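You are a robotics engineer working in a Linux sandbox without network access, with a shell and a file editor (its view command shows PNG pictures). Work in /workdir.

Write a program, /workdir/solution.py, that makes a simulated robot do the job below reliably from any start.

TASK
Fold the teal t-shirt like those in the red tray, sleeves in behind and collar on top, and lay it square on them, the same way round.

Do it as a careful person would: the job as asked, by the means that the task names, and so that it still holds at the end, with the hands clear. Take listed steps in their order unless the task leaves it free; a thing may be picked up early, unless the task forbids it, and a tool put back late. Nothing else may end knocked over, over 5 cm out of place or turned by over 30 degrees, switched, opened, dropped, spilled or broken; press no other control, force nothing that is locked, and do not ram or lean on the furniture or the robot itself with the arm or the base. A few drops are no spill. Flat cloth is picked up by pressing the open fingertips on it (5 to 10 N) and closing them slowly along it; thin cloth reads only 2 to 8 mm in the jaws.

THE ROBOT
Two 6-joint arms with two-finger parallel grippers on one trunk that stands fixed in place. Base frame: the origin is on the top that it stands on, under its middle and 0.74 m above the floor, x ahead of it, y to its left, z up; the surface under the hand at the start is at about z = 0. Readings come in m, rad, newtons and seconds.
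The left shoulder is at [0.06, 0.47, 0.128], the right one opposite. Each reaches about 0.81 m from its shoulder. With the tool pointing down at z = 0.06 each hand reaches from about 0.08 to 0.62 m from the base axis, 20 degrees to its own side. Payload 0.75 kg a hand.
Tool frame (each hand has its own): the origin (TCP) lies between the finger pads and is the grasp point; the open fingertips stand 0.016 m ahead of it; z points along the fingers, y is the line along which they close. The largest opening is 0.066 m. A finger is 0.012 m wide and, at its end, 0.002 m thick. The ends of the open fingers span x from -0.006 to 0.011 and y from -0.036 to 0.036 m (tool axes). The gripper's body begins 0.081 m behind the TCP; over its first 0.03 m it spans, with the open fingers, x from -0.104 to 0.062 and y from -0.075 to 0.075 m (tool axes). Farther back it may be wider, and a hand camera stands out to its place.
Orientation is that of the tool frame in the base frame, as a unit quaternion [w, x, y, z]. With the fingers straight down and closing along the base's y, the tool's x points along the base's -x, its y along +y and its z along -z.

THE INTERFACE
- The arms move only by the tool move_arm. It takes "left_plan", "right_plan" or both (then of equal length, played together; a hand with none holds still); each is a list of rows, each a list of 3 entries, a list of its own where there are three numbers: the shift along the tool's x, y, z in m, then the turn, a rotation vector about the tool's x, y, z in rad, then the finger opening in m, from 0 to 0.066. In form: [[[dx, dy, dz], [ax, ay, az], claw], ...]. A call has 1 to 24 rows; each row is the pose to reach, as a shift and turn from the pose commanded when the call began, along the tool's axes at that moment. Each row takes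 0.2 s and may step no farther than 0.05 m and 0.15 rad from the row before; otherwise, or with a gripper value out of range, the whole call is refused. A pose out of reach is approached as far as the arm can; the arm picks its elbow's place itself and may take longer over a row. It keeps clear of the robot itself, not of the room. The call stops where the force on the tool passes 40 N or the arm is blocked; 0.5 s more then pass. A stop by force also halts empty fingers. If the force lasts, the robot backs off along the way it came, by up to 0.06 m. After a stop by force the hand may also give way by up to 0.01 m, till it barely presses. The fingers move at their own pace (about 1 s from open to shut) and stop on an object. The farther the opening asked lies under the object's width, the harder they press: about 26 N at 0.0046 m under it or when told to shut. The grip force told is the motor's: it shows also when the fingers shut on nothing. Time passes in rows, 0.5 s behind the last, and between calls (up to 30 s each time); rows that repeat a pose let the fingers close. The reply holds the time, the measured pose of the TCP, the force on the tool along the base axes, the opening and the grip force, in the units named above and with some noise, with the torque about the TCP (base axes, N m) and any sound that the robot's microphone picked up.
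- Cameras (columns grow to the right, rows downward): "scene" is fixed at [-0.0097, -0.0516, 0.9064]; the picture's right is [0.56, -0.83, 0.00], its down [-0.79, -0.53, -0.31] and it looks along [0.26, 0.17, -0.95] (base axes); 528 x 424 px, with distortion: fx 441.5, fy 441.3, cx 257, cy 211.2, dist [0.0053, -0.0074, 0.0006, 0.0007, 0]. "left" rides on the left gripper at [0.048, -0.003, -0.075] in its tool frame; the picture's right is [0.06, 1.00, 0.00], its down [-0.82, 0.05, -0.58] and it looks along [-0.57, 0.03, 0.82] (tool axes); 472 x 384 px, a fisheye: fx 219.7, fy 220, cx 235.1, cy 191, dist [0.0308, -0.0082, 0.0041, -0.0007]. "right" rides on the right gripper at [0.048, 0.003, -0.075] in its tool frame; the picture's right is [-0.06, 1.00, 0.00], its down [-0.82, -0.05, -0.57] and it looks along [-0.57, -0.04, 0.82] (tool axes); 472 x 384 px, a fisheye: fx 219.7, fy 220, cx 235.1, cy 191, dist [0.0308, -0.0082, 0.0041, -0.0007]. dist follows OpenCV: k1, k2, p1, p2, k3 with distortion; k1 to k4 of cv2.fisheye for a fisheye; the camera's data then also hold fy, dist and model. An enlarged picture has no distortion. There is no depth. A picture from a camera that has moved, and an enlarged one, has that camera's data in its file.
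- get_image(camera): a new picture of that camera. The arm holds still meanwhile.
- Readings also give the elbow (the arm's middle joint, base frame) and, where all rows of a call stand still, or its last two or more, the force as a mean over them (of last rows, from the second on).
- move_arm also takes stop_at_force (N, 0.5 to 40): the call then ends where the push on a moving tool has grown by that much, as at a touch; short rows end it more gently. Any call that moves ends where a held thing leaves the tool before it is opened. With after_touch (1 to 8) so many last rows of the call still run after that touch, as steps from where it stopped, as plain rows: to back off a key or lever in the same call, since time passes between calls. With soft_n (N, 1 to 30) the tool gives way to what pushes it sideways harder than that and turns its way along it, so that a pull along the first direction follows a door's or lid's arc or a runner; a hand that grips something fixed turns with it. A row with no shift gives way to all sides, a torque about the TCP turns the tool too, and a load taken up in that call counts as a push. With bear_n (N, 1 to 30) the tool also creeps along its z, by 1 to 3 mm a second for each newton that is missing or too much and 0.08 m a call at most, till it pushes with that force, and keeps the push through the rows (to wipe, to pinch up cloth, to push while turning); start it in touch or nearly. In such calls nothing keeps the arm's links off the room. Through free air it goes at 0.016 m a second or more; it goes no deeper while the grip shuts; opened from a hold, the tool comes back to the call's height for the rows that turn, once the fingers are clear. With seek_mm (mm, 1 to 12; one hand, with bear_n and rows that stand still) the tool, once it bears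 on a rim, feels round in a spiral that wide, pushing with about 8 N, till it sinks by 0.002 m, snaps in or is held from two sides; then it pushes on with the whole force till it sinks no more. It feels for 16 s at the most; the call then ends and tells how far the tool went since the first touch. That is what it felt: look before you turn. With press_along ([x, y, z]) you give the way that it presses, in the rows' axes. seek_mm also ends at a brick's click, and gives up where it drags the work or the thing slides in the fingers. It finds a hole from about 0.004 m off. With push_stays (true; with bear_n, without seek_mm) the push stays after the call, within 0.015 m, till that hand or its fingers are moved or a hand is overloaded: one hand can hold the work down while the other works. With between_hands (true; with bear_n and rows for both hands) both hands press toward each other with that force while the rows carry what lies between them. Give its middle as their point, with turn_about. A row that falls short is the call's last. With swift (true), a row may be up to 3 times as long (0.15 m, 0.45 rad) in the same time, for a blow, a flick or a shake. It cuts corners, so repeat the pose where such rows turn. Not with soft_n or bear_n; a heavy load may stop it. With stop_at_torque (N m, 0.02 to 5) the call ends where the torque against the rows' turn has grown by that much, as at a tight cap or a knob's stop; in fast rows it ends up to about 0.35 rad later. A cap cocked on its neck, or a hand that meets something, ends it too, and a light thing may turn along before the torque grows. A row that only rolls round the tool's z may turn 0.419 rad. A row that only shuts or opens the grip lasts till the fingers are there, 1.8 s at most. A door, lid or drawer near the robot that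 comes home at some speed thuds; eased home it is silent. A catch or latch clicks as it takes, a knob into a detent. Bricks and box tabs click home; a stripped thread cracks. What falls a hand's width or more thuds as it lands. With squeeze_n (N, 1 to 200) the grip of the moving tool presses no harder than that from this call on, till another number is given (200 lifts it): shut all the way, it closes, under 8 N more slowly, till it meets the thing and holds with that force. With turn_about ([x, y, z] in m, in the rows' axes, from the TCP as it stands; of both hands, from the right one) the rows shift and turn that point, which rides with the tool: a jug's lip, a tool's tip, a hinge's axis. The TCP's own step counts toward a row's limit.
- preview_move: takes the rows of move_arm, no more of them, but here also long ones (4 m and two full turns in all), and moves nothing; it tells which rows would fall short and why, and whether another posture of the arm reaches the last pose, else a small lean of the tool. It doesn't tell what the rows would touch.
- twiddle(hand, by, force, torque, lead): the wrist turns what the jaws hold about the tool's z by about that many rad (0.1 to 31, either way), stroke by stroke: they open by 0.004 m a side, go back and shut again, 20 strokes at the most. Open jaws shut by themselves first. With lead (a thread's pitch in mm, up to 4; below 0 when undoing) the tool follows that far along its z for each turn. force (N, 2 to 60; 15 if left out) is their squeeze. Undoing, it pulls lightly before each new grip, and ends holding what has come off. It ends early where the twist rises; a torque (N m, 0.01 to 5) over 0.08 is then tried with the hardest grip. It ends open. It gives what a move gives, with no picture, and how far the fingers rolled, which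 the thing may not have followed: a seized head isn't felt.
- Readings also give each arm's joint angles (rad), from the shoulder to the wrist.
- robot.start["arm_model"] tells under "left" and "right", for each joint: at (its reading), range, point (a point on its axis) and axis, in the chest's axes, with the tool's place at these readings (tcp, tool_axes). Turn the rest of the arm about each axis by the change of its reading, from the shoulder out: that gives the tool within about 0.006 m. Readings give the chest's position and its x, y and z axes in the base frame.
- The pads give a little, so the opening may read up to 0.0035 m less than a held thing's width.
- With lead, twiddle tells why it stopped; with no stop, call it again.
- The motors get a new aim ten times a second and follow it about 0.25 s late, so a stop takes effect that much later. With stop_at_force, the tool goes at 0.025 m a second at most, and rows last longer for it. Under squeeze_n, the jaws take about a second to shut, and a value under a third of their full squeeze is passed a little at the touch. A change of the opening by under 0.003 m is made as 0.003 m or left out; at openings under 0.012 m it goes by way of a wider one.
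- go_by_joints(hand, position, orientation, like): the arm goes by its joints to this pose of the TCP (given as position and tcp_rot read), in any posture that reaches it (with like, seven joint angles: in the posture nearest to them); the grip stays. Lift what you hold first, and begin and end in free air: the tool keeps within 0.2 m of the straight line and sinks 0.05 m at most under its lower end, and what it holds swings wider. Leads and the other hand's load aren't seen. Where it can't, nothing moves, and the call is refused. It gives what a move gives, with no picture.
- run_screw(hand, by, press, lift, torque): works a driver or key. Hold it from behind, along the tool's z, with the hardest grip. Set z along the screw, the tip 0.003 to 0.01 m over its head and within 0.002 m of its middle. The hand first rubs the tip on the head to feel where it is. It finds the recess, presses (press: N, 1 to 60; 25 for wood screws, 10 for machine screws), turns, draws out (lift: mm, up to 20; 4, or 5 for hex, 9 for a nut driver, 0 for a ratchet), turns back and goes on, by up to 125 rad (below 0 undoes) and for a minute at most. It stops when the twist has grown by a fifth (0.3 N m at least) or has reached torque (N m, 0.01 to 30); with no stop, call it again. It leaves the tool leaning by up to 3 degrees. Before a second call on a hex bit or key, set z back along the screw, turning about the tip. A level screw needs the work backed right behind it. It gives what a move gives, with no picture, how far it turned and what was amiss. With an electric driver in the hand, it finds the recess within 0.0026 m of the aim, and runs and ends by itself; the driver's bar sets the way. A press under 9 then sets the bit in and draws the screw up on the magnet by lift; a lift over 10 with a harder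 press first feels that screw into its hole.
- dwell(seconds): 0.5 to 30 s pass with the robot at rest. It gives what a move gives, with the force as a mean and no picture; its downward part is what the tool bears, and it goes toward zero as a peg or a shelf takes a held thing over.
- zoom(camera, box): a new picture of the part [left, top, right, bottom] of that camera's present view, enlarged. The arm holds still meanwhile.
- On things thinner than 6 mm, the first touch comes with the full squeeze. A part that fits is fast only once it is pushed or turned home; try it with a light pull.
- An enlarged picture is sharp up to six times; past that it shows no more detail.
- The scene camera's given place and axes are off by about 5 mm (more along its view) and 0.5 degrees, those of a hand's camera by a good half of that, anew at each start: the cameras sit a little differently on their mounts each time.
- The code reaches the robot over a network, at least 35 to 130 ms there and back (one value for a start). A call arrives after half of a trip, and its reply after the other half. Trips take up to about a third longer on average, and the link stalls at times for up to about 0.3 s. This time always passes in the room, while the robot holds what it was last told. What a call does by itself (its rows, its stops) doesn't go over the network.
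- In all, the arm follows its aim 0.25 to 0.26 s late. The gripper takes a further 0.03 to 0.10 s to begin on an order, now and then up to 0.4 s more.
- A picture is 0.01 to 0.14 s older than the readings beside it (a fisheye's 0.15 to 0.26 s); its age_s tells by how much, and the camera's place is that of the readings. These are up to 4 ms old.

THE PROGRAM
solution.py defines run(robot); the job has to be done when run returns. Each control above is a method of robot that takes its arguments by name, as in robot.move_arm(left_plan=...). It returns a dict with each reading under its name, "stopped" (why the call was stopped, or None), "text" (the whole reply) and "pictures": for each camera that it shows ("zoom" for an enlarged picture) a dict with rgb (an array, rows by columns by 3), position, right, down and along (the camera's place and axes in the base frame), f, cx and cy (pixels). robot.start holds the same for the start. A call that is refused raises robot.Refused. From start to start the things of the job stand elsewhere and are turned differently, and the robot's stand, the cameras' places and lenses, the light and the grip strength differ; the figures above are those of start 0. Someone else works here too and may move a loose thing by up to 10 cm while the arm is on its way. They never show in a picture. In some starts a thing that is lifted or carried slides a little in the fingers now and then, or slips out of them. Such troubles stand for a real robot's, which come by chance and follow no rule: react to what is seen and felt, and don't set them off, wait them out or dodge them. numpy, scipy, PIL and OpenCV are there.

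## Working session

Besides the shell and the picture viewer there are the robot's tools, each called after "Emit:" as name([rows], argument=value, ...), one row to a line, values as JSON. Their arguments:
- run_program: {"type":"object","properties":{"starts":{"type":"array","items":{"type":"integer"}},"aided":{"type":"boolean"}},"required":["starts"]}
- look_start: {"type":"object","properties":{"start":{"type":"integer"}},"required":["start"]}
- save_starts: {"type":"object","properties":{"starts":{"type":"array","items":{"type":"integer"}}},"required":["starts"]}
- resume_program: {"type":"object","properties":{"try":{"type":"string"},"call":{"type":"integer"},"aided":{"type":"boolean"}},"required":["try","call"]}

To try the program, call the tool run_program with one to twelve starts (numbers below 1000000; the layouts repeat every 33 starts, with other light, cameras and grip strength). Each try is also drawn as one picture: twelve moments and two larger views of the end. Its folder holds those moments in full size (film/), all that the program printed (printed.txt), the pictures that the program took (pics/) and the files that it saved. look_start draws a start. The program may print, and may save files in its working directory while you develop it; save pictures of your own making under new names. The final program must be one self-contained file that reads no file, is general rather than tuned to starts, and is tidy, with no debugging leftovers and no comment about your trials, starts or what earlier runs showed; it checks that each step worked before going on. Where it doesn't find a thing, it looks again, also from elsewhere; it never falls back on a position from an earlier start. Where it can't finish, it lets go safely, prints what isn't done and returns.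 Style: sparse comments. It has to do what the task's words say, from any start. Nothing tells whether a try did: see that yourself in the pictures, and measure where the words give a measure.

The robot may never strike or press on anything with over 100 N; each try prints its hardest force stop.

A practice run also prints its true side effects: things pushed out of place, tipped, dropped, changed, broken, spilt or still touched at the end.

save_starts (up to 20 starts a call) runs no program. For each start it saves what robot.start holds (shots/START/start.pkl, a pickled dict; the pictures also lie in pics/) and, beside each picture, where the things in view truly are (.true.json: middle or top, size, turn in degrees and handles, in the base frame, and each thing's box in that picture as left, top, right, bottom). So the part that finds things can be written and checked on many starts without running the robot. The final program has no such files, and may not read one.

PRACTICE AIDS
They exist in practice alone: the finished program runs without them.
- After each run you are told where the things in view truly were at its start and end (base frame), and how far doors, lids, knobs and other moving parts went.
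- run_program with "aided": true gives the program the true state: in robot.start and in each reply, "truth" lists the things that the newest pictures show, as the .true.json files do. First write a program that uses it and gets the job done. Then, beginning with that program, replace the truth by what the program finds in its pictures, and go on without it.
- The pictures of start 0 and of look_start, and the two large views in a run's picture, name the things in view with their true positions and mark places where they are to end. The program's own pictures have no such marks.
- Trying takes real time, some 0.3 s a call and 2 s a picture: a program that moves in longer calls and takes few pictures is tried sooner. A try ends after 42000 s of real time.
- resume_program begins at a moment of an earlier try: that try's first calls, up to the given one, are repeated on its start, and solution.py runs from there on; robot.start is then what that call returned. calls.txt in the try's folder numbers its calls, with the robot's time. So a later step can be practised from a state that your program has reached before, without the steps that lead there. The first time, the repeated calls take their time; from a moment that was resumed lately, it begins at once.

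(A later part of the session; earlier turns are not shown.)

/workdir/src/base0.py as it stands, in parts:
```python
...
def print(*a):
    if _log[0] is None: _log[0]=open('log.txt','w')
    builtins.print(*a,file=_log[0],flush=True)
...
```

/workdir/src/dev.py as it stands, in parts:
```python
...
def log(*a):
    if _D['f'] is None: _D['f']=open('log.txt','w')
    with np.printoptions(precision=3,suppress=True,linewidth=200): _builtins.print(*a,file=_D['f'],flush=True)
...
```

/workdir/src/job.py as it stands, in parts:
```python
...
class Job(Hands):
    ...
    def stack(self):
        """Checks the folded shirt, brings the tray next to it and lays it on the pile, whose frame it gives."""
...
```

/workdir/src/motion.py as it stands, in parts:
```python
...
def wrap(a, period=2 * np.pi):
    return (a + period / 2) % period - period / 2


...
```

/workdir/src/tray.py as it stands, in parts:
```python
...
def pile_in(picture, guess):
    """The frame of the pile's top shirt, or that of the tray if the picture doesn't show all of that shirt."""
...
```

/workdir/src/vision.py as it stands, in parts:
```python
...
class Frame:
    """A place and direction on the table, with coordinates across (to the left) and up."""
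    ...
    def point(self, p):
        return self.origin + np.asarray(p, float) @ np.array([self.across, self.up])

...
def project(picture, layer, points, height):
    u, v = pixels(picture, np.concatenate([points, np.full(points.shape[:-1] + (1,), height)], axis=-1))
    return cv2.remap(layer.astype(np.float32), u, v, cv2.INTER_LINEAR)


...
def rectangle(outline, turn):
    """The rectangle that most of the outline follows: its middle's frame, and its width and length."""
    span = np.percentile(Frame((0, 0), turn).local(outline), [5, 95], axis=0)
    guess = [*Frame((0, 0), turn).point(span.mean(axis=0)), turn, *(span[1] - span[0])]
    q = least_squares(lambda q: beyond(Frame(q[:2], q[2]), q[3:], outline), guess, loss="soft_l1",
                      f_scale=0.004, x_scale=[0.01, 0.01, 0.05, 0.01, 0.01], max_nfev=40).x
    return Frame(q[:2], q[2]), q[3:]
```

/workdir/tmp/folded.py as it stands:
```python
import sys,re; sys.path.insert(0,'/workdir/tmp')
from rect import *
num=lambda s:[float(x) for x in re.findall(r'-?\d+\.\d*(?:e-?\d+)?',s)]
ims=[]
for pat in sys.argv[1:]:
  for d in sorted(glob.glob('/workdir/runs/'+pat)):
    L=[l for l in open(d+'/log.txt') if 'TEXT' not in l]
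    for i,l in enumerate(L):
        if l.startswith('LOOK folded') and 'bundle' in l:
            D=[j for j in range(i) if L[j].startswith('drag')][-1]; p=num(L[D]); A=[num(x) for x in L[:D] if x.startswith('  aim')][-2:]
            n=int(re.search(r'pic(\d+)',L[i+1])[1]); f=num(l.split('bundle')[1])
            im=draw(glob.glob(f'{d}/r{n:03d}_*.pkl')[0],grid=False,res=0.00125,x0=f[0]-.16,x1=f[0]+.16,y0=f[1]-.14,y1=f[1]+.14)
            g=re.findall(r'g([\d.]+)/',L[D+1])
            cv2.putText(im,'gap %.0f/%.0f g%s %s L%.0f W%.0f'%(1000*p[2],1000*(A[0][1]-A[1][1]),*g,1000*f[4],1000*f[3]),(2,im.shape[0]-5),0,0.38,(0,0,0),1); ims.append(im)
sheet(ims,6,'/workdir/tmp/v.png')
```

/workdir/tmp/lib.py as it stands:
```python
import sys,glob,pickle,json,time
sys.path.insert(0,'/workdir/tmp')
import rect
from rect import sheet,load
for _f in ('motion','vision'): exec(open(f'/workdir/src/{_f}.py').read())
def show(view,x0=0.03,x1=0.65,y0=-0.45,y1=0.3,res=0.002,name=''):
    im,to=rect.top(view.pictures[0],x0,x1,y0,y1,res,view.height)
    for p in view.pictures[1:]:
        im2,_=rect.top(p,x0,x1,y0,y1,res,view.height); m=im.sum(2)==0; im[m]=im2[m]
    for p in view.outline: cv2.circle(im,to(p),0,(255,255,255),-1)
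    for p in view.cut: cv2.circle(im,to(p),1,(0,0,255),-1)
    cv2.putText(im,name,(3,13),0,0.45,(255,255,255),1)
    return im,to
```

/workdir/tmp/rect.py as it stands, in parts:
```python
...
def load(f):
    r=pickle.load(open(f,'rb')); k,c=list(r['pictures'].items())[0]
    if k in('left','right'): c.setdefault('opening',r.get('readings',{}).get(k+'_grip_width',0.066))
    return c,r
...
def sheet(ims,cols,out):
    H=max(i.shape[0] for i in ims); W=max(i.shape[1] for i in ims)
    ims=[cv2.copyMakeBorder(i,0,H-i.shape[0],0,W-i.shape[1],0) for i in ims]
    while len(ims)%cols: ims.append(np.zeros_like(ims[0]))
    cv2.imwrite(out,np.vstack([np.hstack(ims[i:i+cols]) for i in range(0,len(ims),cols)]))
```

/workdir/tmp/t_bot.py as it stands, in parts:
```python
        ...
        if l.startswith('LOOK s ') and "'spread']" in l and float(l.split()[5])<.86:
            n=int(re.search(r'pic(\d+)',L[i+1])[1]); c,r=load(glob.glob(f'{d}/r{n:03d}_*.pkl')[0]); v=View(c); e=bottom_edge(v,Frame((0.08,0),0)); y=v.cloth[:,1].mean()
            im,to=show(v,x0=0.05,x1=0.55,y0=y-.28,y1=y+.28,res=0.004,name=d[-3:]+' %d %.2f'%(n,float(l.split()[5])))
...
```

View /workdir/tmp/v.png

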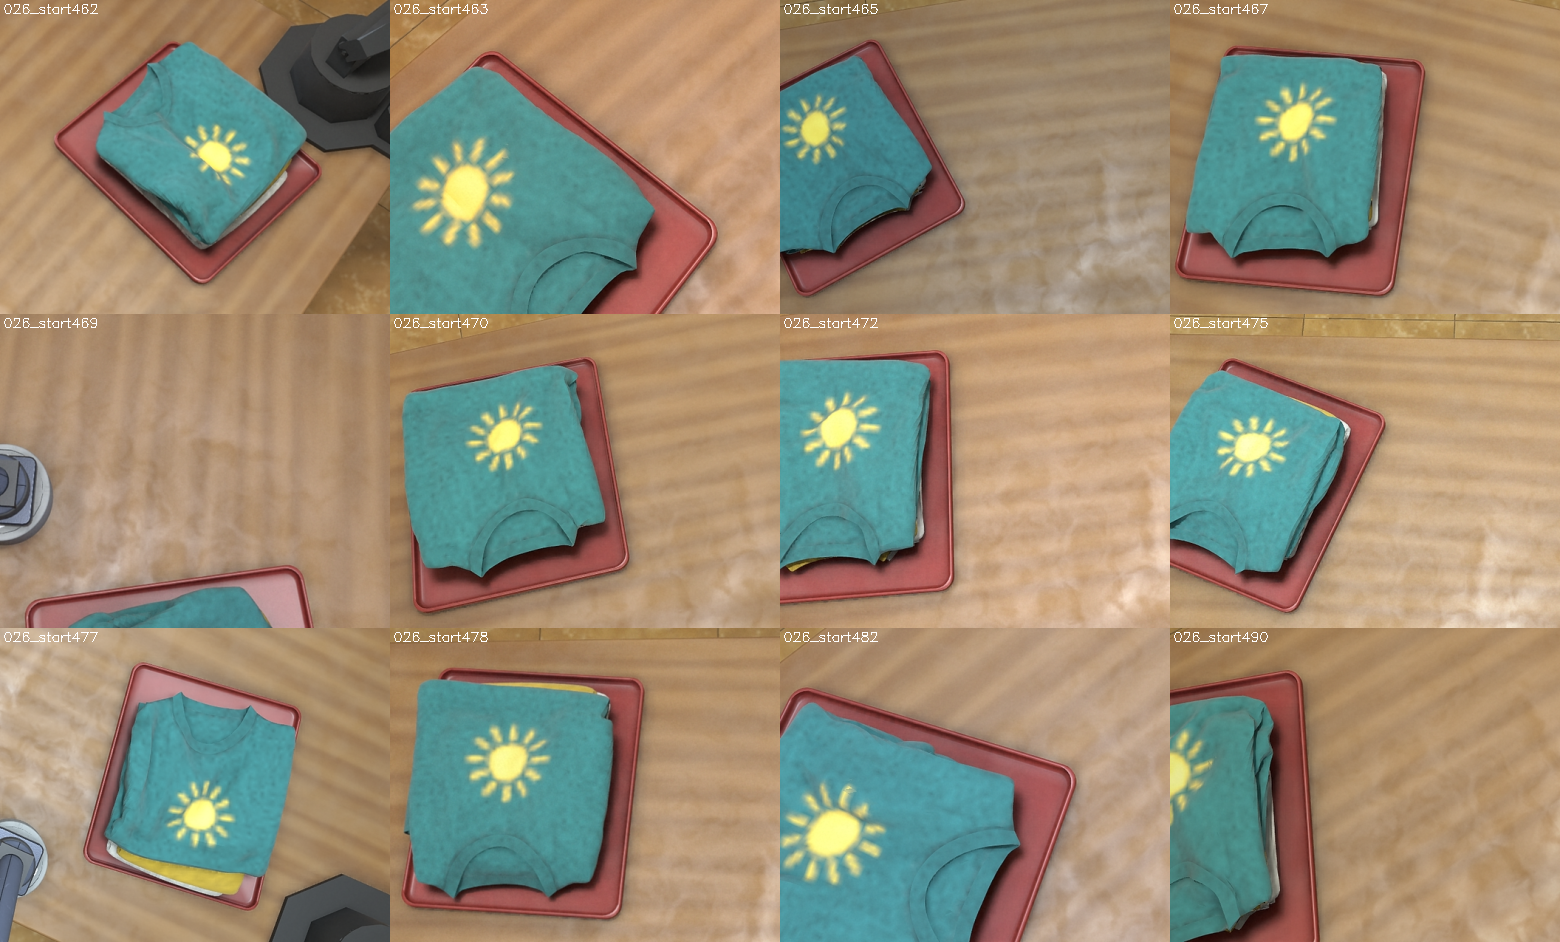

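```bash
cd /workdir; rm -f tmp/v.png; python3 tmp/folded.py '026_*'; cat tmp/judge.py | head -50; for s in 477 478 467 469 463 482; do echo == $s; grep -v TEXT runs/026_start$s/log.txt | grep -m1 -A22 "^LOOK bundle" | grep -v "  pic\|  aim" | tail -n +4 | cut -c1-175 | head -11; done
```

```text
# final state in the true pile frame, from the zoomed scene picture calibrated on the tray rim
exec(open('/workdir/tmp/lib.py').read()); log=lambda *a:None
exec(open('/workdir/src/tray.py').read())
ims=[]
for run in sys.argv[1].split(','):
  for d in sorted(glob.glob(f'/workdir/runs/{run}'),key=lambda d:(d.split('_')[0],int(d.split('start')[-1]))):
    fs=sorted(glob.glob(d+'/r*_Zend.pkl'))
    for f in (fs if len(sys.argv)>2 else fs[-1:]):
        c,r=load(f); c=dict(c); c.pop('masks',None)
        T=load(sorted(g for g in glob.glob(d+'/r*_end.pkl') if g<f)[-1])[1].get('truth') or r.get('truth')
        tr=[t for t in T if 'tray' in t['name']][0]; te=[t for t in T if 'teal' in t['name']][0]; ye=([t for t in T if 'yellow' in t['name']]+[None])[0]
        fr=Frame(tr['centre'][:2],np.radians(tr['yaw']+90)); rim=rim_points(c)
        q=least_squares(lambda q:beyond(Frame(q[:2],q[2]),TRAY-CELL,rim),[*fr.origin,fr.turn],loss='soft_l1',f_scale=.002,x_scale=[.01,.01,.05]).x; seen=Frame(q[:2],q[2])
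        st=np.arange(-.17,.17,.001); P=np.stack(np.meshgrid(st,st),-1)
        im=np.dstack([project(c,c['rgb'][...,k],seen.point(P),.06) for k in (2,1,0)]).astype(np.uint8).copy()
        m=ndimage.binary_fill_holes(largest(opened(signs(c,seen.point(P),.06)>.05,3))); o=P[m&grown(~m,3)]
        if ye: pile=Frame(fr.local(ye['centre'][:2])[::-1]*[1,1],0); off=fr.local(ye['centre'][:2]); ty=np.radians(ye['yaw']-tr['yaw'])
        else: off=np.array([-.003,.003]); ty=0.02
        R=np.array([[np.cos(ty),-np.sin(ty)],[np.sin(ty),np.cos(ty)]]); L=(o-off)@R.T
        lo,hi=L.min(0),L.max(0); (cx,cy),(w,l),a=cv2.minAreaRect(o.astype(np.float32))
        core,size=rectangle(o[:,::-1],0); out=beyond(core,size,o[:,::-1]).max()
        to=lambda p:tuple(np.round((np.asarray(p)+.17)/.001).astype(int).tolist())
        cv2.polylines(im,[np.array([to(off+np.array(s)*[.0945,.1145]@R) for s in([1,1],[1,-1],[-1,-1],[-1,1])])],True,(255,255,255),1)
        cv2.polylines(im,[np.array([to(core.point(np.array(s)*size/2)[::-1]) for s in([1,1],[1,-1],[-1,-1],[-1,1])])],True,(255,0,0),1)
        im=cv2.resize(im,None,fx=1.25,fy=1.25); cv2.putText(im,d.split('/')[-1],(3,13),0,.45,(255,255,255),1); ims.append(im)
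        print(d.split('/')[-1],'edges(mm out) L,R,fold,collar',np.round(1000*np.array([-lo[0]-.0945,hi[0]-.0945,-lo[1]-.1145,hi[1]-.1145])).astype(int),'minrect',np.round(1000*np.sort([w,l])).astype(int),'core',np.round(1000*size).astype(int),'turn',round(np.degrees(core.turn-ty)),'out',round(1000*out),'fill',round(m.sum()*1e-6/(w*l),2),'top',te['top_z'],'centre',np.round(1000*(fr.local(te['centre'][:2])-off)).astype(int),'neck',np.round(1000*(fr.local(te['neck'][:2])-off)).astype(int),'yellow',np.round(1000*off).astype(int))
sheet(ims,3 if len(ims)<7 else 4,'/workdir/tmp/v.png')
== 477
  mv225 t=346.6 w=5108 n=1  | l [0.361, 0.14, 0.029] e[5, -4, 9] r2 F[0, 0, 17] g39.8/0
  mv226 t=349.7 w=5205 n=1  | l [0.356, 0.136, 0.029] e[0, -8, 9] r1 F[0, -1, 14] g4.2/15 | r [0.34, 0.013, 0.024] e[-1, 8, 13] r2 F[0, 4, 15] g5.6/14
  got [-0.003 -0.005] [-0.003  0.005]
  mv227 t=353.5 w=5301 n=15  | l [0.18, -0.169, 0.143] e[-1, 2, -12] r2 F[-2, 8, -2] g3.9/15 | r [0.175, -0.321, 0.154] e[1, 0, -2] r0 F[1, 3, 0] g3.4/12
  mv228 t=356.0 w=5438 n=9  | l [0.388, -0.149, 0.093] e[-5, 0, -10] r1 F[0, 0, 2] g3.9/15 | r [0.382, -0.304, 0.1] e[-6, -1, -6] r1 F[-4, -1, 0] g3.1/14
  steer -0.085 [-0.003 -0.003] -3.1 share 0.33
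  mv230 t=357.7 w=5630 n=3  | l [0.424, -0.152, 0.082] e[-6, -2, -7] r1 F[0, -1, 3] g3.9/14 | r [0.426, -0.305, 0.087] e[-6, -1, -6] r1 F[-4, 0, 0] g3.1/14
  steer -0.104 [-0.    -0.005] -0.4 share 0.45
  mv232 t=359.0 w=5757 n=2  | l [0.44, -0.154, 0.08] e[-8, -4, -2] r1 F[-1, 0, 5] g3.9/15 | r [0.446, -0.305, 0.08] e[-5, 0, -6] r1 F[-5, -1, 0] g3.1/14
  mv233 t=360.6 w=5970 n=1  | l [0.449, -0.149, 0.08] e[1, 1, -2] r1 F[-2, 2, 6] g29.1/0 | r [0.446, -0.305, 0.08] e[-5, 0, -6] r1 F[-1, -1, 0] g30.2/0
  mv234 t=361.9 w=6064 n=3  | l [0.445, -0.145, 0.117] e[-2, 0, -38] r3 F[1, -2, -3] g29.7/0 | r [0.448, -0.307, 0.145] e[-3, 0, -16] r2 F[1, 1, -4] g30.2/0
== 478
  mv135 t=179.7 w=3132 n=1  | r [0.366, -0.152, 0.028] e[6, 2, 8] r2 F[0, -2, 17] g39.8/0
  mv136 t=182.0 w=3225 n=1  | l [0.343, -0.019, 0.027] e[0, -9, 16] r2 F[-3, 3, 16] g6.5/13 | r [0.359, -0.148, 0.028] e[0, 6, 9] r1 F[-3, -2, 18] g9.9/13
  got [-0.002 -0.007] [-0.003  0.004]
  mv137 t=185.9 w=3375 n=15  | l [0.17, 0.29, 0.154] e[1, 1, -3] r1 F[2, -3, 1] g5.8/14 | r [0.175, 0.138, 0.147] e[-2, -3, -10] r1 F[-2, -9, -2] g6.5/16
  mv138 t=188.2 w=3483 n=9  | l [0.378, 0.27, 0.1] e[-7, 0, -7] r2 F[-4, 0, -1] g5.8/15 | r [0.386, 0.12, 0.096] e[-5, 0, -10] r2 F[-4, -4, 0] g6.1/15
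  steer -0.085 [0.005 0.01 ] 5.2 share 0.41
  mv140 t=189.7 w=3551 n=3  | l [0.425, 0.273, 0.088] e[-4, 0, -6] r1 F[-5, 0, -1] g5.8/15 | r [0.419, 0.124, 0.082] e[-6, 3, -9] r1 F[0, 0, 2] g6.1/15
  steer -0.104 [0.001 0.015] 0.6 share 0.38
  mv142 t=190.8 w=3630 n=2  | l [0.443, 0.272, 0.081] e[-5, 0, -6] r1 F[-6, 1, 0] g5.8/15 | r [0.433, 0.124, 0.08] e[-9, 4, -4] r1 F[-6, -7, 5] g6.1/15
  mv143 t=193.2 w=3798 n=1  | l [0.444, 0.273, 0.081] e[-4, 0, -6] r1 F[-4, 1, 0] g29.9/0 | r [0.438, 0.122, 0.081] e[-5, 2, -3] r1 F[3, 4, 2] g29.9/0
  mv144 t=194.4 w=3862 n=3  | l [0.444, 0.275, 0.144] e[-4, 0, -17] r2 F[1, 0, -3] g29.9/0 | r [0.439, 0.118, 0.128] e[-3, 1, -29] r3 F[8, 10, 0] g30.3/0
== 467
  mv254 t=360.5 w=6791 n=1  | r [0.351, -0.157, 0.027] e[3, 5, 8] r2 F[1, 1, 16] g39.9/0
  mv255 t=363.3 w=7061 n=1  | l [0.341, -0.01, 0.02] e[-5, -7, 9] r1 F[-2, 1, 12] g6.1/17 | r [0.346, -0.156, 0.027] e[-2, 6, 8] r1 F[-2, -1, 16] g7.6/14
  got [-0.007 -0.004] [-0.005  0.004]
  mv256 t=367.0 w=7309 n=15  | l [0.168, 0.288, 0.154] e[1, -1, -2] r1 F[1, -2, 0] g5.7/15 | r [0.186, 0.136, 0.144] e[0, -3, -12] r1 F[-2, -9, -3] g6.1/22
  mv257 t=369.4 w=7444 n=9  | l [0.372, 0.288, 0.101] e[-8, 1, -5] r1 F[-3, 0, 0] g5.7/15 | r [0.391, 0.13, 0.094] e[-6, -1, -10] r1 F[-1, -1, 2] g6.3/16
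  steer -0.085 [-0.003 -0.003] 0.2 share 0.51
  mv259 t=370.8 w=7543 n=3  | l [0.413, 0.289, 0.087] e[-7, 1, -7] r1 F[-4, 0, 0] g5.7/14 | r [0.429, 0.132, 0.079] e[-7, 0, -11] r1 F[-4, -3, 2] g6.3/16
  steer -0.104 [-0.     0.001] -3.4 share 0.48
  mv261 t=372.2 w=7667 n=2  | l [0.428, 0.294, 0.08] e[-7, -1, -6] r2 F[-4, 1, 2] g5.7/14 | r [0.446, 0.14, 0.075] e[-10, 2, -7] r1 F[-5, -6, 5] g6.1/16
  mv262 t=373.8 w=7769 n=1  | l [0.43, 0.296, 0.08] e[-5, 1, -6] r1 F[-1, 2, 1] g29.6/0 | r [0.449, 0.138, 0.077] e[-7, 1, -5] r1 F[0, -1, 3] g29.6/0
  mv263 t=375.2 w=7833 n=3  | l [0.431, 0.296, 0.145] e[-4, 0, -16] r2 F[0, 0, -3] g29.6/0 | r [0.453, 0.133, 0.118] e[-2, -1, -37] r3 F[2, 3, -3] g30.0/0
== 469
  mv239 t=362.8 w=5084 n=1  | l [0.342, 0.16, 0.026] e[3, -8, 14] r2 F[-2, -1, 21] g7.7/18 | r [0.341, 0.034, 0.025] e[1, 7, 13] r2 F[1, 2, 16] g3.7/16
  got [-0.    -0.006] [-0.002  0.005]
  mv240 t=366.6 w=5201 n=15  | l [0.184, -0.144, 0.145] e[0, 4, -12] r1 F[-1, 8, -1] g6.4/13 | r [0.178, -0.295, 0.156] e[0, 1, -1] r1 F[2, 2, 2] g3.5/15
  mv241 t=369.0 w=5275 n=9  | l [0.394, -0.122, 0.096] e[-3, 2, -9] r2 F[-1, 2, 0] g6.4/14 | r [0.389, -0.278, 0.1] e[-4, -2, -6] r1 F[-4, -1, 0] g3.5/15
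  steer -0.085 [-0.006 -0.001] -2.8 share 0.13
  mv243 t=370.4 w=5325 n=3  | l [0.432, -0.126, 0.083] e[-4, -1, -8] r1 F[-2, 1, 2] g6.2/13 | r [0.427, -0.28, 0.087] e[-5, -2, -7] r1 F[-5, -2, 0] g3.5/15
  steer -0.104 [-0.01 -0.  ] -4.7 share 0.12
  mv245 t=371.6 w=5434 n=2  | l [0.448, -0.128, 0.078] e[-7, -3, -6] r1 F[-1, 0, 3] g6.2/14 | r [0.446, -0.279, 0.08] e[-6, -1, -7] r1 F[-5, 0, 0] g3.5/14
  mv246 t=373.2 w=5654 n=1  | l [0.455, -0.124, 0.076] e[1, 1, -7] r1 F[-4, 4, 3] g29.9/0 | r [0.446, -0.279, 0.079] e[-5, -1, -7] r1 F[0, -1, 1] g29.7/0
  mv247 t=374.4 w=5750 n=3  | l [0.451, -0.121, 0.122] e[-2, 0, -35] r3 F[4, -4, -1] g30.1/0 | r [0.447, -0.28, 0.142] e[-4, 0, -18] r2 F[0, 1, -2] g29.7/0
  mv248 t=378.6 w=5765 n=18  | l [0.25, 0.48, 0.197] e[1, 0, -3] r0 F[2, 1, 1] g30.1/0 | r [0.252, -0.52, 0.198] e[2, 0, -3] r1 F[3, -1, 1] g29.7/0
== 463
  mv185 t=236.1 w=3134 n=1  | l [0.365, 0.021, 0.016] e[2, -2, 9] r1 F[-1, 3, 16] g40.6/1
  mv186 t=239.2 w=3285 n=1  | l [0.36, 0.016, 0.017] e[-3, -7, 10] r1 F[-3, 3, 14] g8.6/15 | r [0.376, -0.106, 0.025] e[-1, 9, 14] r2 F[-6, -2, 19] g7.7/14
  got [-0.007 -0.004] [-0.003  0.006]
  mv187 t=243.0 w=3462 n=15  | l [0.16, 0.322, 0.154] e[-2, -1, -2] r0 F[2, -3, 1] g6.1/16 | r [0.183, 0.173, 0.144] e[-3, -2, -11] r2 F[-1, -3, 1] g4.8/14
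  mv188 t=245.4 w=3589 n=9  | l [0.366, 0.329, 0.101] e[-7, -1, -5] r1 F[-4, 0, -1] g6.1/16 | r [0.388, 0.175, 0.093] e[-7, -2, -9] r1 F[0, 2, 2] g4.8/14
  steer -0.085 [-0.017  0.004] -6.9 share 0.26
  mv190 t=246.8 w=3678 n=3  | l [0.406, 0.333, 0.089] e[-6, 0, -5] r1 F[-5, 0, -1] g6.1/16 | r [0.425, 0.181, 0.076] e[-11, 3, -10] r1 F[0, -2, 2] g4.8/14
  steer -0.104 [-0.014 -0.007] -3.7 share 0.28
  mv192 t=247.9 w=3751 n=2  | l [0.422, 0.332, 0.08] e[-7, 1, -6] r1 F[-4, 0, 0] g6.1/16 | r [0.44, 0.183, 0.074] e[-16, 7, -1] r2 F[-6, -5, 8] g4.8/14
  mv193 t=249.0 w=3806 n=1  | l [0.424, 0.332, 0.081] e[-5, 0, -6] r1 F[-3, 0, 1] g30.1/0 | r [0.45, 0.18, 0.079] e[-5, 4, 4] r1 F[0, 3, 9] g28.8/0
  mv194 t=250.2 w=3849 n=3  | l [0.424, 0.333, 0.147] e[-4, 0, -13] r2 F[0, -1, -2] g30.1/0 | r [0.453, 0.17, 0.109] e[-2, -1, -38] r3 F[1, 3, -4] g29.8/0
== 482
  mv136 t=191.5 w=3248 n=1  | r [0.367, -0.141, 0.032] e[2, 8, 9] r2 F[0, 2, 16] g40.0/0
  mv137 t=195.0 w=3475 n=1  | l [0.351, -0.006, 0.024] e[-4, -9, 13] r2 F[-2, 1, 15] g8.9/14 | r [0.366, -0.142, 0.031] e[1, 6, 8] r1 F[0, 2, 15] g7.3/16
  got [-0.006 -0.006] [-0.002  0.004]
  mv138 t=198.8 w=3689 n=15  | l [0.17, 0.296, 0.155] e[-2, -1, -1] r0 F[2, -2, 1] g6.5/20 | r [0.184, 0.146, 0.144] e[-1, -4, -12] r2 F[-2, -10, -3] g6.5/14
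  mv139 t=201.2 w=3791 n=9  | l [0.381, 0.29, 0.102] e[-4, 2, -4] r1 F[-4, 1, -1] g6.5/21 | r [0.392, 0.133, 0.092] e[-5, -3, -12] r2 F[-4, -4, 0] g6.5/14
  steer -0.085 [-0.005  0.003] -0.1 share 0.24
  mv141 t=202.6 w=3855 n=3  | l [0.422, 0.292, 0.088] e[-3, 1, -6] r1 F[-5, 1, 0] g6.5/20 | r [0.426, 0.139, 0.081] e[-10, 2, -9] r2 F[-7, -9, 3] g6.5/14
  steer -0.104 [-0.009  0.008] -3.0 share 0.24
  mv143 t=203.9 w=3917 n=2  | l [0.44, 0.291, 0.081] e[-4, 0, -5] r1 F[-5, 1, 1] g6.5/20 | r [0.444, 0.142, 0.081] e[-11, 5, -2] r1 F[-4, -3, 5] g6.5/13
  mv144 t=209.9 w=4136 n=1  | l [0.44, 0.291, 0.081] e[-4, 0, -5] r1 F[0, 0, -1] g30.5/0 | r [0.453, 0.139, 0.082] e[-2, 2, 0] r0 F[-1, -1, 6] g30.0/0
  mv145 t=211.4 w=4187 n=3  | l [0.439, 0.294, 0.144] e[-5, 1, -17] r2 F[0, 0, -4] g30.5/0 | r [0.452, 0.134, 0.124] e[-2, 1, -32] r3 F[6, 8, 0] g30.5/0
```

View /workdir/tmp/v.png

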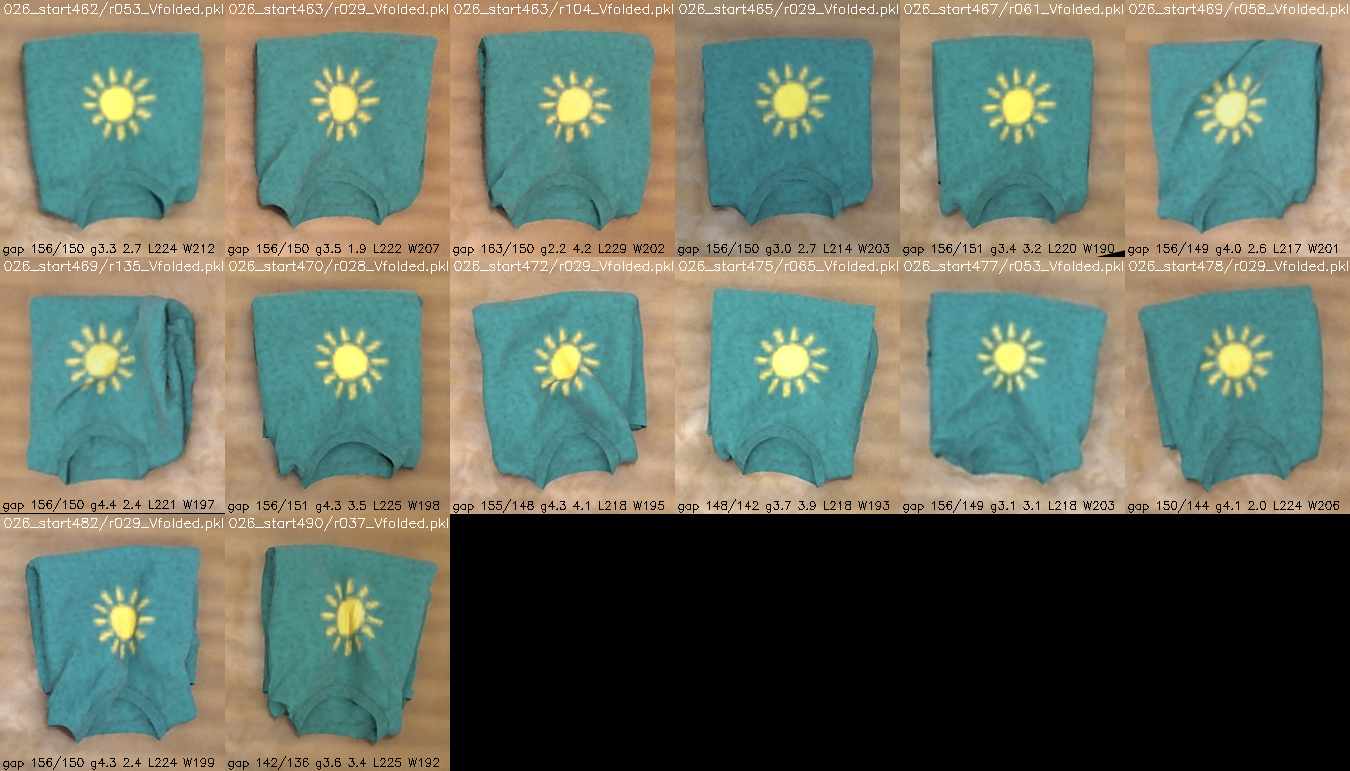

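```bash
cd /workdir; cat > tmp/placed.py <<'E'
# first zoom after each placement, in the pile frame that the program used
exec(open('/workdir/tmp/lib.py').read()); log=lambda *a:None
exec(open('/workdir/src/tray.py').read()); import re
ims=[]
for pat in sys.argv[1:]:
  for d in sorted(glob.glob('/workdir/runs/'+pat)):
    L=[l for l in open(d+'/log.txt') if 'TEXT' not in l]
    for i,l in enumerate(L):
        if 'INSPECT' in l and any('steer' in x for x in L[max(i-22,0):i]):
            z=[x for x in L[i:i+8] if 'Zend' in x]
            if not z: continue
            n=int(re.search(r'pic(\d+)',z[0])[1]); c,r=load(glob.glob(f'{d}/r{n:03d}_*.pkl')[0]); c=dict(c); c.pop('masks',None)
            b=[x for x in L[:i] if 'Vbundle' in x][-1]; cb,_=load(glob.glob(f"{d}/r{int(re.search(r'pic(.d+)'.replace('.d','[0-9]'),b)[1]):03d}_*.pkl")[0])
            t=[float(x) for x in re.findall(r'-?\d+\.\d*',[x for x in L[:i] if x.startswith('  tray')][-1])[:3]]
            pile=pile_in(dict(cb),Frame(t[:2],np.pi+wrap(np.radians(t[2]),np.pi)))
            st=np.arange(-.17,.17,.0011); P=np.stack(np.meshgrid(-st,-st),-1)*[1,-1]
            im=np.dstack([project(c,c['rgb'][...,k],pile.point(P*[-1,1]),.06) for k in (2,1,0)]).astype(np.uint8).copy()
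            to=lambda p:tuple(np.round((np.asarray(p)+.17)/.0011).astype(int).tolist())
            cv2.rectangle(im,to((-.0945,-.1145)),to((.0945,.1145)),(255,255,255),1); cv2.rectangle(im,to((-.1195,-.1395)),to((.1195,.1395)),(0,255,255),1)
            cv2.putText(im,d[-3:],(3,13),0,.45,(255,255,255),1); ims.append(im)
            print(d[-3:],*[x[8:].strip() for x in L[max(i-22,0):i] if 'steer' in x],'=>',l.split('INSPECT')[1].strip()[:-3],sep=' | ')
sheet(ims,5,'/workdir/tmp/v.png')
E
rm -f tmp/v.png; python3 tmp/placed.py '026_*'; for s in 475 467 470 463; do echo == $s; grep -B9 "MISSED\|SETBACK the cloth" runs/026_start$s/log.txt | grep -v "  pic\|^--" | cut -c1-210 | head -32; done
```

```text
462 | -0.085 [-0.004 -0.004] -3.7 share 0.45 | -0.104 [ 0.001 -0.008] 1.6 share 0.54 | => | [ 0.001 -0.005] 3.8 [0.212 0.213] off 0.019 out 0.01
463 | -0.085 [-0.017  0.004] -6.9 share 0.26 | -0.104 [-0.014 -0.007] -3.7 share 0.28 | => | [-0.012 -0.005] -9.9 [0.207 0.209] off 0.037 out 0.012
463 | -0.085 [-0.007  0.   ] 0.4 share 0.38 | -0.104 [-0.004  0.006] 1.8 share 0.46 | => | [-0.     0.008] -5.2 [0.197 0.226] off 0.017 out 0.012
465 | -0.085 [ 0.007 -0.   ] 2.4 share 0.35 | -0.104 [0.003 0.   ] 4.9 share 0.31 | => | [-0.005 -0.002] -0.8 [0.21  0.209] off 0.017 out 0.013
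467 | -0.085 [-0.003 -0.003] 0.2 share 0.51 | -0.104 [-0.     0.001] -3.4 share 0.48 | => | [-0.003 -0.002] -0.3 [0.188 0.22 ] off 0.005 out 0.011
470 | -0.085 [0.008 0.002] 2.8 share 0.6 | -0.104 [0.002 0.007] 0.2 share 0.52 | => | [-0.002 -0.   ] 0.6 [0.201 0.224] off 0.009 out 0.013
472 | -0.085 [-0.014  0.047] -0.9 share 0.26 | -0.104 [-0.009  0.   ] -0.9 share 0.35 | => | [-0.008 -0.009] -5.4 [0.206 0.219] off 0.026 out 0.013
475 | -0.085 [0.016 0.006] 5.3 share 0.54 | -0.104 [0.002 0.004] 4.5 share 0.45 | => | [-0.001  0.003] -3.3 [0.201 0.213] off 0.015 out 0.01
477 | -0.085 [-0.003 -0.003] -3.1 share 0.33 | -0.104 [-0.    -0.005] -0.4 share 0.45 | => | [ 0.006 -0.003] 3.1 [0.209 0.208] off 0.021 out 0.008
478 | -0.085 [0.005 0.01 ] 5.2 share 0.41 | -0.104 [0.001 0.015] 0.6 share 0.38 | => | [-0.006  0.008] -2.6 [0.215 0.222] off 0.024 out 0.014
482 | -0.085 [-0.005  0.003] -0.1 share 0.24 | -0.104 [-0.009  0.008] -3.0 share 0.24 | => | [-0.007 -0.002] -7.7 [0.194 0.216] off 0.023 out 0.011
490 | -0.085 [-0.017  0.005] -2.9 share 0.42 | -0.104 [-0.006  0.009] -4.0 share 0.49 | => | [0.002 0.002] -1.2 [0.19  0.219] off 0.007 out 0.015
== 475
  aim [0.211 0.09 ] [-0.006 -0.016] 0.97 0.73
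  aim [ 0.187 -0.2  ] [-0.002  0.002] 0.96 0.78
  mv48 t=61.0 w=1140 n=3  | l [0.209, 0.078, 0.02] e[2, 0, 9] r1 F[-2, 8, 21] g30.6/0 | r [0.189, -0.2, 0.019] e[2, 1, 6] r1 F[-1, -3, 20] g31.5/0
  mv49 t=66.6 w=1313 n=1  | l [0.207, 0.072, 0.02] e[0, -6, 8] r1 F[-1, -1, 16] g0.0/2 | r [0.189, -0.196, 0.018] e[2, 5, 5] r1 F[0, 0, 17] g3.0/17
  mv50 t=67.4 w=1339 n=1  | l [0.203, 0.083, 0.021] e[-4, 6, -15] r2 F[0, 0, -3] g0.0/0
  mv51 t=68.7 w=1377 n=1  | l [0.204, 0.083, 0.022] e[-3, 5, -14] r2 F[0, -1, -2] g39.8/0
  mv52 t=69.7 w=1407 n=2  | l [0.21, 0.07, 0.02] e[-2, -2, 9] r1 F[-2, 8, 20] g39.1/0
  mv53 t=72.5 w=1488 n=1  | l [0.21, 0.064, 0.019] e[-3, -7, 8] r2 F[-2, 0, 16] g0.0/8
MISSED the fingers shut on nothing
  aim [0.206 0.077] [-0.006 -0.016] 0.97 0.76
  aim [ 0.179 -0.198] [-0.002  0.002] 0.97 0.76
  mv63 t=84.7 w=1643 n=3  | l [0.204, 0.065, 0.02] e[2, 1, 9] r1 F[-2, 7, 19] g31.5/0 | r [0.181, -0.198, 0.018] e[1, 2, 5] r0 F[0, -2, 18] g31.5/0
  mv64 t=87.6 w=1718 n=1  | l [0.203, 0.059, 0.019] e[1, -6, 8] r1 F[0, -1, 15] g0.0/26 | r [0.18, -0.195, 0.018] e[0, 5, 5] r1 F[0, 0, 15] g3.0/16
  mv65 t=88.4 w=1742 n=1  | l [0.199, 0.07, 0.021] e[-3, 6, -15] r2 F[0, 0, -3] g0.0/26
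  mv66 t=89.6 w=1772 n=1  | l [0.2, 0.07, 0.022] e[-2, 6, -14] r2 F[0, 0, -2] g39.8/0
  mv67 t=90.7 w=1800 n=2  | l [0.206, 0.058, 0.02] e[-1, -1, 9] r1 F[-2, 6, 19] g39.1/0
  mv68 t=93.5 w=1869 n=1  | l [0.206, 0.052, 0.019] e[-1, -6, 8] r2 F[-2, -1, 15] g0.0/25
MISSED the fingers shut on nothing
  aim [0.209 0.072] [-0.004 -0.014] 0.97 0.73
  aim [ 0.178 -0.2  ] [-0.004  0.004] 0.97 0.79
  mv78 t=105.9 w=2009 n=3  | l [0.209, 0.06, 0.02] e[2, -1, 9] r1 F[-2, 6, 20] g31.3/0 | r [0.178, -0.199, 0.018] e[2, 1, 5] r0 F[-2, -3, 16] g31.1/0
  mv79 t=108.8 w=2092 n=1  | l [0.208, 0.055, 0.019] e[0, -6, 8] r2 F[0, -1, 17] g0.0/26 | r [0.177, -0.196, 0.018] e[1, 4, 5] r1 F[0, 2, 14] g2.8/17
  mv80 t=109.7 w=2114 n=1  | l [0.204, 0.067, 0.02] e[-4, 6, -16] r2 F[0, 0, -3] g0.0/25
  mv81 t=111.1 w=2151 n=1  | l [0.205, 0.067, 0.022] e[-3, 6, -14] r2 F[0, 0, -2] g39.8/0
  mv82 t=112.1 w=2177 n=2  | l [0.211, 0.054, 0.02] e[-2, -1, 9] r1 F[-3, 8, 20] g39.1/0
  mv83 t=114.9 w=2259 n=1  | l [0.21, 0.048, 0.019] e[-2, -7, 8] r2 F[-1, -3, 16] g0.0/9
MISSED the fingers shut on nothing
== 467
  aim [0.2   0.039] [-0.002  0.   ] 0.96 0.75
  aim [ 0.207 -0.26 ] [-0.006 -0.006] 0.98 0.79
  mv49 t=58.4 w=1223 n=3  | l [0.203, 0.041, 0.016] e[1, -2, 5] r0 F[0, 1, 14] g31.1/0 | r [0.204, -0.268, 0.018] e[2, 1, 3] r1 F[0, -2, 16] g31.7/0
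  mv50 t=59.2 w=1246 n=1  | l [0.203, 0.039, 0.015] e[2, -4, 9] r1 F[-1, 2, 19] g31.1/0
  mv51 t=61.9 w=1330 n=1  | l [0.203, 0.036, 0.016] e[2, -7, 9] r2 F[1, -2, 15] g2.5/16 | r [0.203, -0.265, 0.019] e[1, 4, 4] r1 F[0, 2, 14] g1.9/16
  got [ 0.001 -0.004] [-0.002  0.001]
  mv52 t=65.7 w=1423 n=24 stopped in row 14 (right hand): the held thing left the tool; the commanded pose is now the measured one | l [0.411, 0.062, 0.463] e[24, 3, 226] r48 F[-1, 1, -2] g2.5/16 | r [0.411, -0
   TEXT  tool's z of: [3.84, -2.094] right joints allow a turn about the tool's z of: [2.443, -3.491] chest position: [0.0001, -0.0, 0.1278] chest axes: [[1.0, 0.0, 0.0], [0.0, 1.0, 0.0], [0.0, 0.0, 1.0]] stopp
SETBACK the cloth slipped or an arm was stopped 65.7 stopped in row 14 (right hand): the held thing left the tool; the commanded pose is now the measured one
  tray [0.356 0.352] 0.5 [-0.963 -0.022  0.786 -0.529 -0.265 -1.984 -0.246 -0.002 -0.476  0.53   0.265 -0.445] [419, 286] 0.87
  mv62 t=78.4 w=1517 n=5  | l [0.25, 0.478, 0.199] e[0, -2, -1] r1 F[2, -1, 1] g65.9/0
  mv63 t=79.2 w=1519 n=0  | l [0.249, 0.479, 0.198] e[-1, -1, -2] r1 F[3, -1, 2] g65.9/0
LOOK s 0.0256 1 hem 0.0 ['heaped'] {}
  mv66 t=82.9 w=1531 n=15  | l [0.359, 0.054, 0.133] e[-2, 2, 78] r1 F[-2, 6, -1] g39.9/0 | r [0.527, -0.008, 0.088] e[-2, -2, 34] r0 F[-6, -9, -1] g39.9/0
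   TEXT  , 0.0, 0.74, -0.398, 1.086, 0.799] right_elbow: [0.231, -0.261, 0.2719] left joints allow a turn about the tool's z of: [0.0, -2.094] right joints allow a turn about the tool's z of: [2.269, -3.84] che
MISSED an arm was stopped on its way to the cloth
== 470
  tray [0.409 0.307] 1.5 [ 0.577  0.028 -1.471 -1.273  0.103 -0.078 -0.299  0.189 -0.262  1.273 -0.103 -1.245] [453, 368] 0.93
  mv7 t=8.6 w=37 n=6  | l [0.251, 0.484, 0.197] e[1, 4, -3] r1 F[3, 0, 1] g65.9/0
  mv8 t=9.4 w=40 n=0  | l [0.249, 0.481, 0.196] e[-1, 1, -4] r1 F[0, 1, 0] g65.9/0
LOOK s 0.0283 1 hem 0.0 ['heaped'] {}
  mv10 t=12.7 w=53 n=14 stopped in row 13 (left hand): the arm was blocked (arm near the other arm); the commanded pose is now the measured one | l [0.323, 0.131, 0.142] e[-10, 48, 88] r7 F[4, -5, 1] g40.2/0 | 
   TEXT  ht joints allow a turn about the tool's z of: [1.745, -4.189] chest position: [-0.0, 0.0001, 0.1278] chest axes: [[1.0, 0.0, 0.0], [0.0, 1.0, 0.0], [0.0, 0.0, 1.0]] stops so far: 1 stopped in row 13 (l
MISSED an arm was stopped on its way to the cloth
== 463
  mv334 t=430.0 w=7747 n=1  | l [0.499, 0.016, 0.012] e[1, 1, 9] r1 F[-5, 7, 17] g42.2/0
  mv335 t=433.3 w=7902 n=1  | l [0.51, 0.021, 0.01] e[12, 6, 6] r2 F[4, -2, 8] g0.0/2 | r [0.486, -0.151, 0.024] e[-2, 7, 13] r1 F[-5, -2, 18] g3.8/15
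  mv336 t=434.1 w=7934 n=1  | l [0.493, 0.018, 0.012] e[-5, 3, -24] r2 F[-4, 2, -2] g0.0/1
   TEXT  rip_force: 15.8 right_joint angles: [0.492, 0.632, 0.0, 1.388, 0.492, 1.011, -1.321] right_elbow: [0.2591, -0.364, 0.3349] left joints allow a turn about the tool's z of: [1.92, -4.014] chest position:
  mv337 t=435.5 w=7980 n=1  | l [0.494, 0.018, 0.014] e[-4, 3, -22] r2 F[-1, 1, -1] g51.8/0
   TEXT  rip_force: 15.5 right_joint angles: [0.492, 0.632, 0.0, 1.388, 0.492, 1.011, -1.321] right_elbow: [0.2591, -0.364, 0.3349] left joints allow a turn about the tool's z of: [1.92, -4.014] chest position:
  mv338 t=436.5 w=8015 n=2  | l [0.498, 0.016, 0.013] e[6, 6, 2] r1 F[-1, 5, 15] g50.2/0
  mv339 t=437.2 w=8046 n=1  | l [0.498, 0.016, 0.013] e[6, 5, 9] r1 F[-3, 6, 17] g50.2/0
  mv340 t=440.0 w=8154 n=1  | l [0.508, 0.02, 0.01] e[17, 10, 6] r2 F[3, 0, 9] g0.0/3
MISSED the fingers shut on nothing
```

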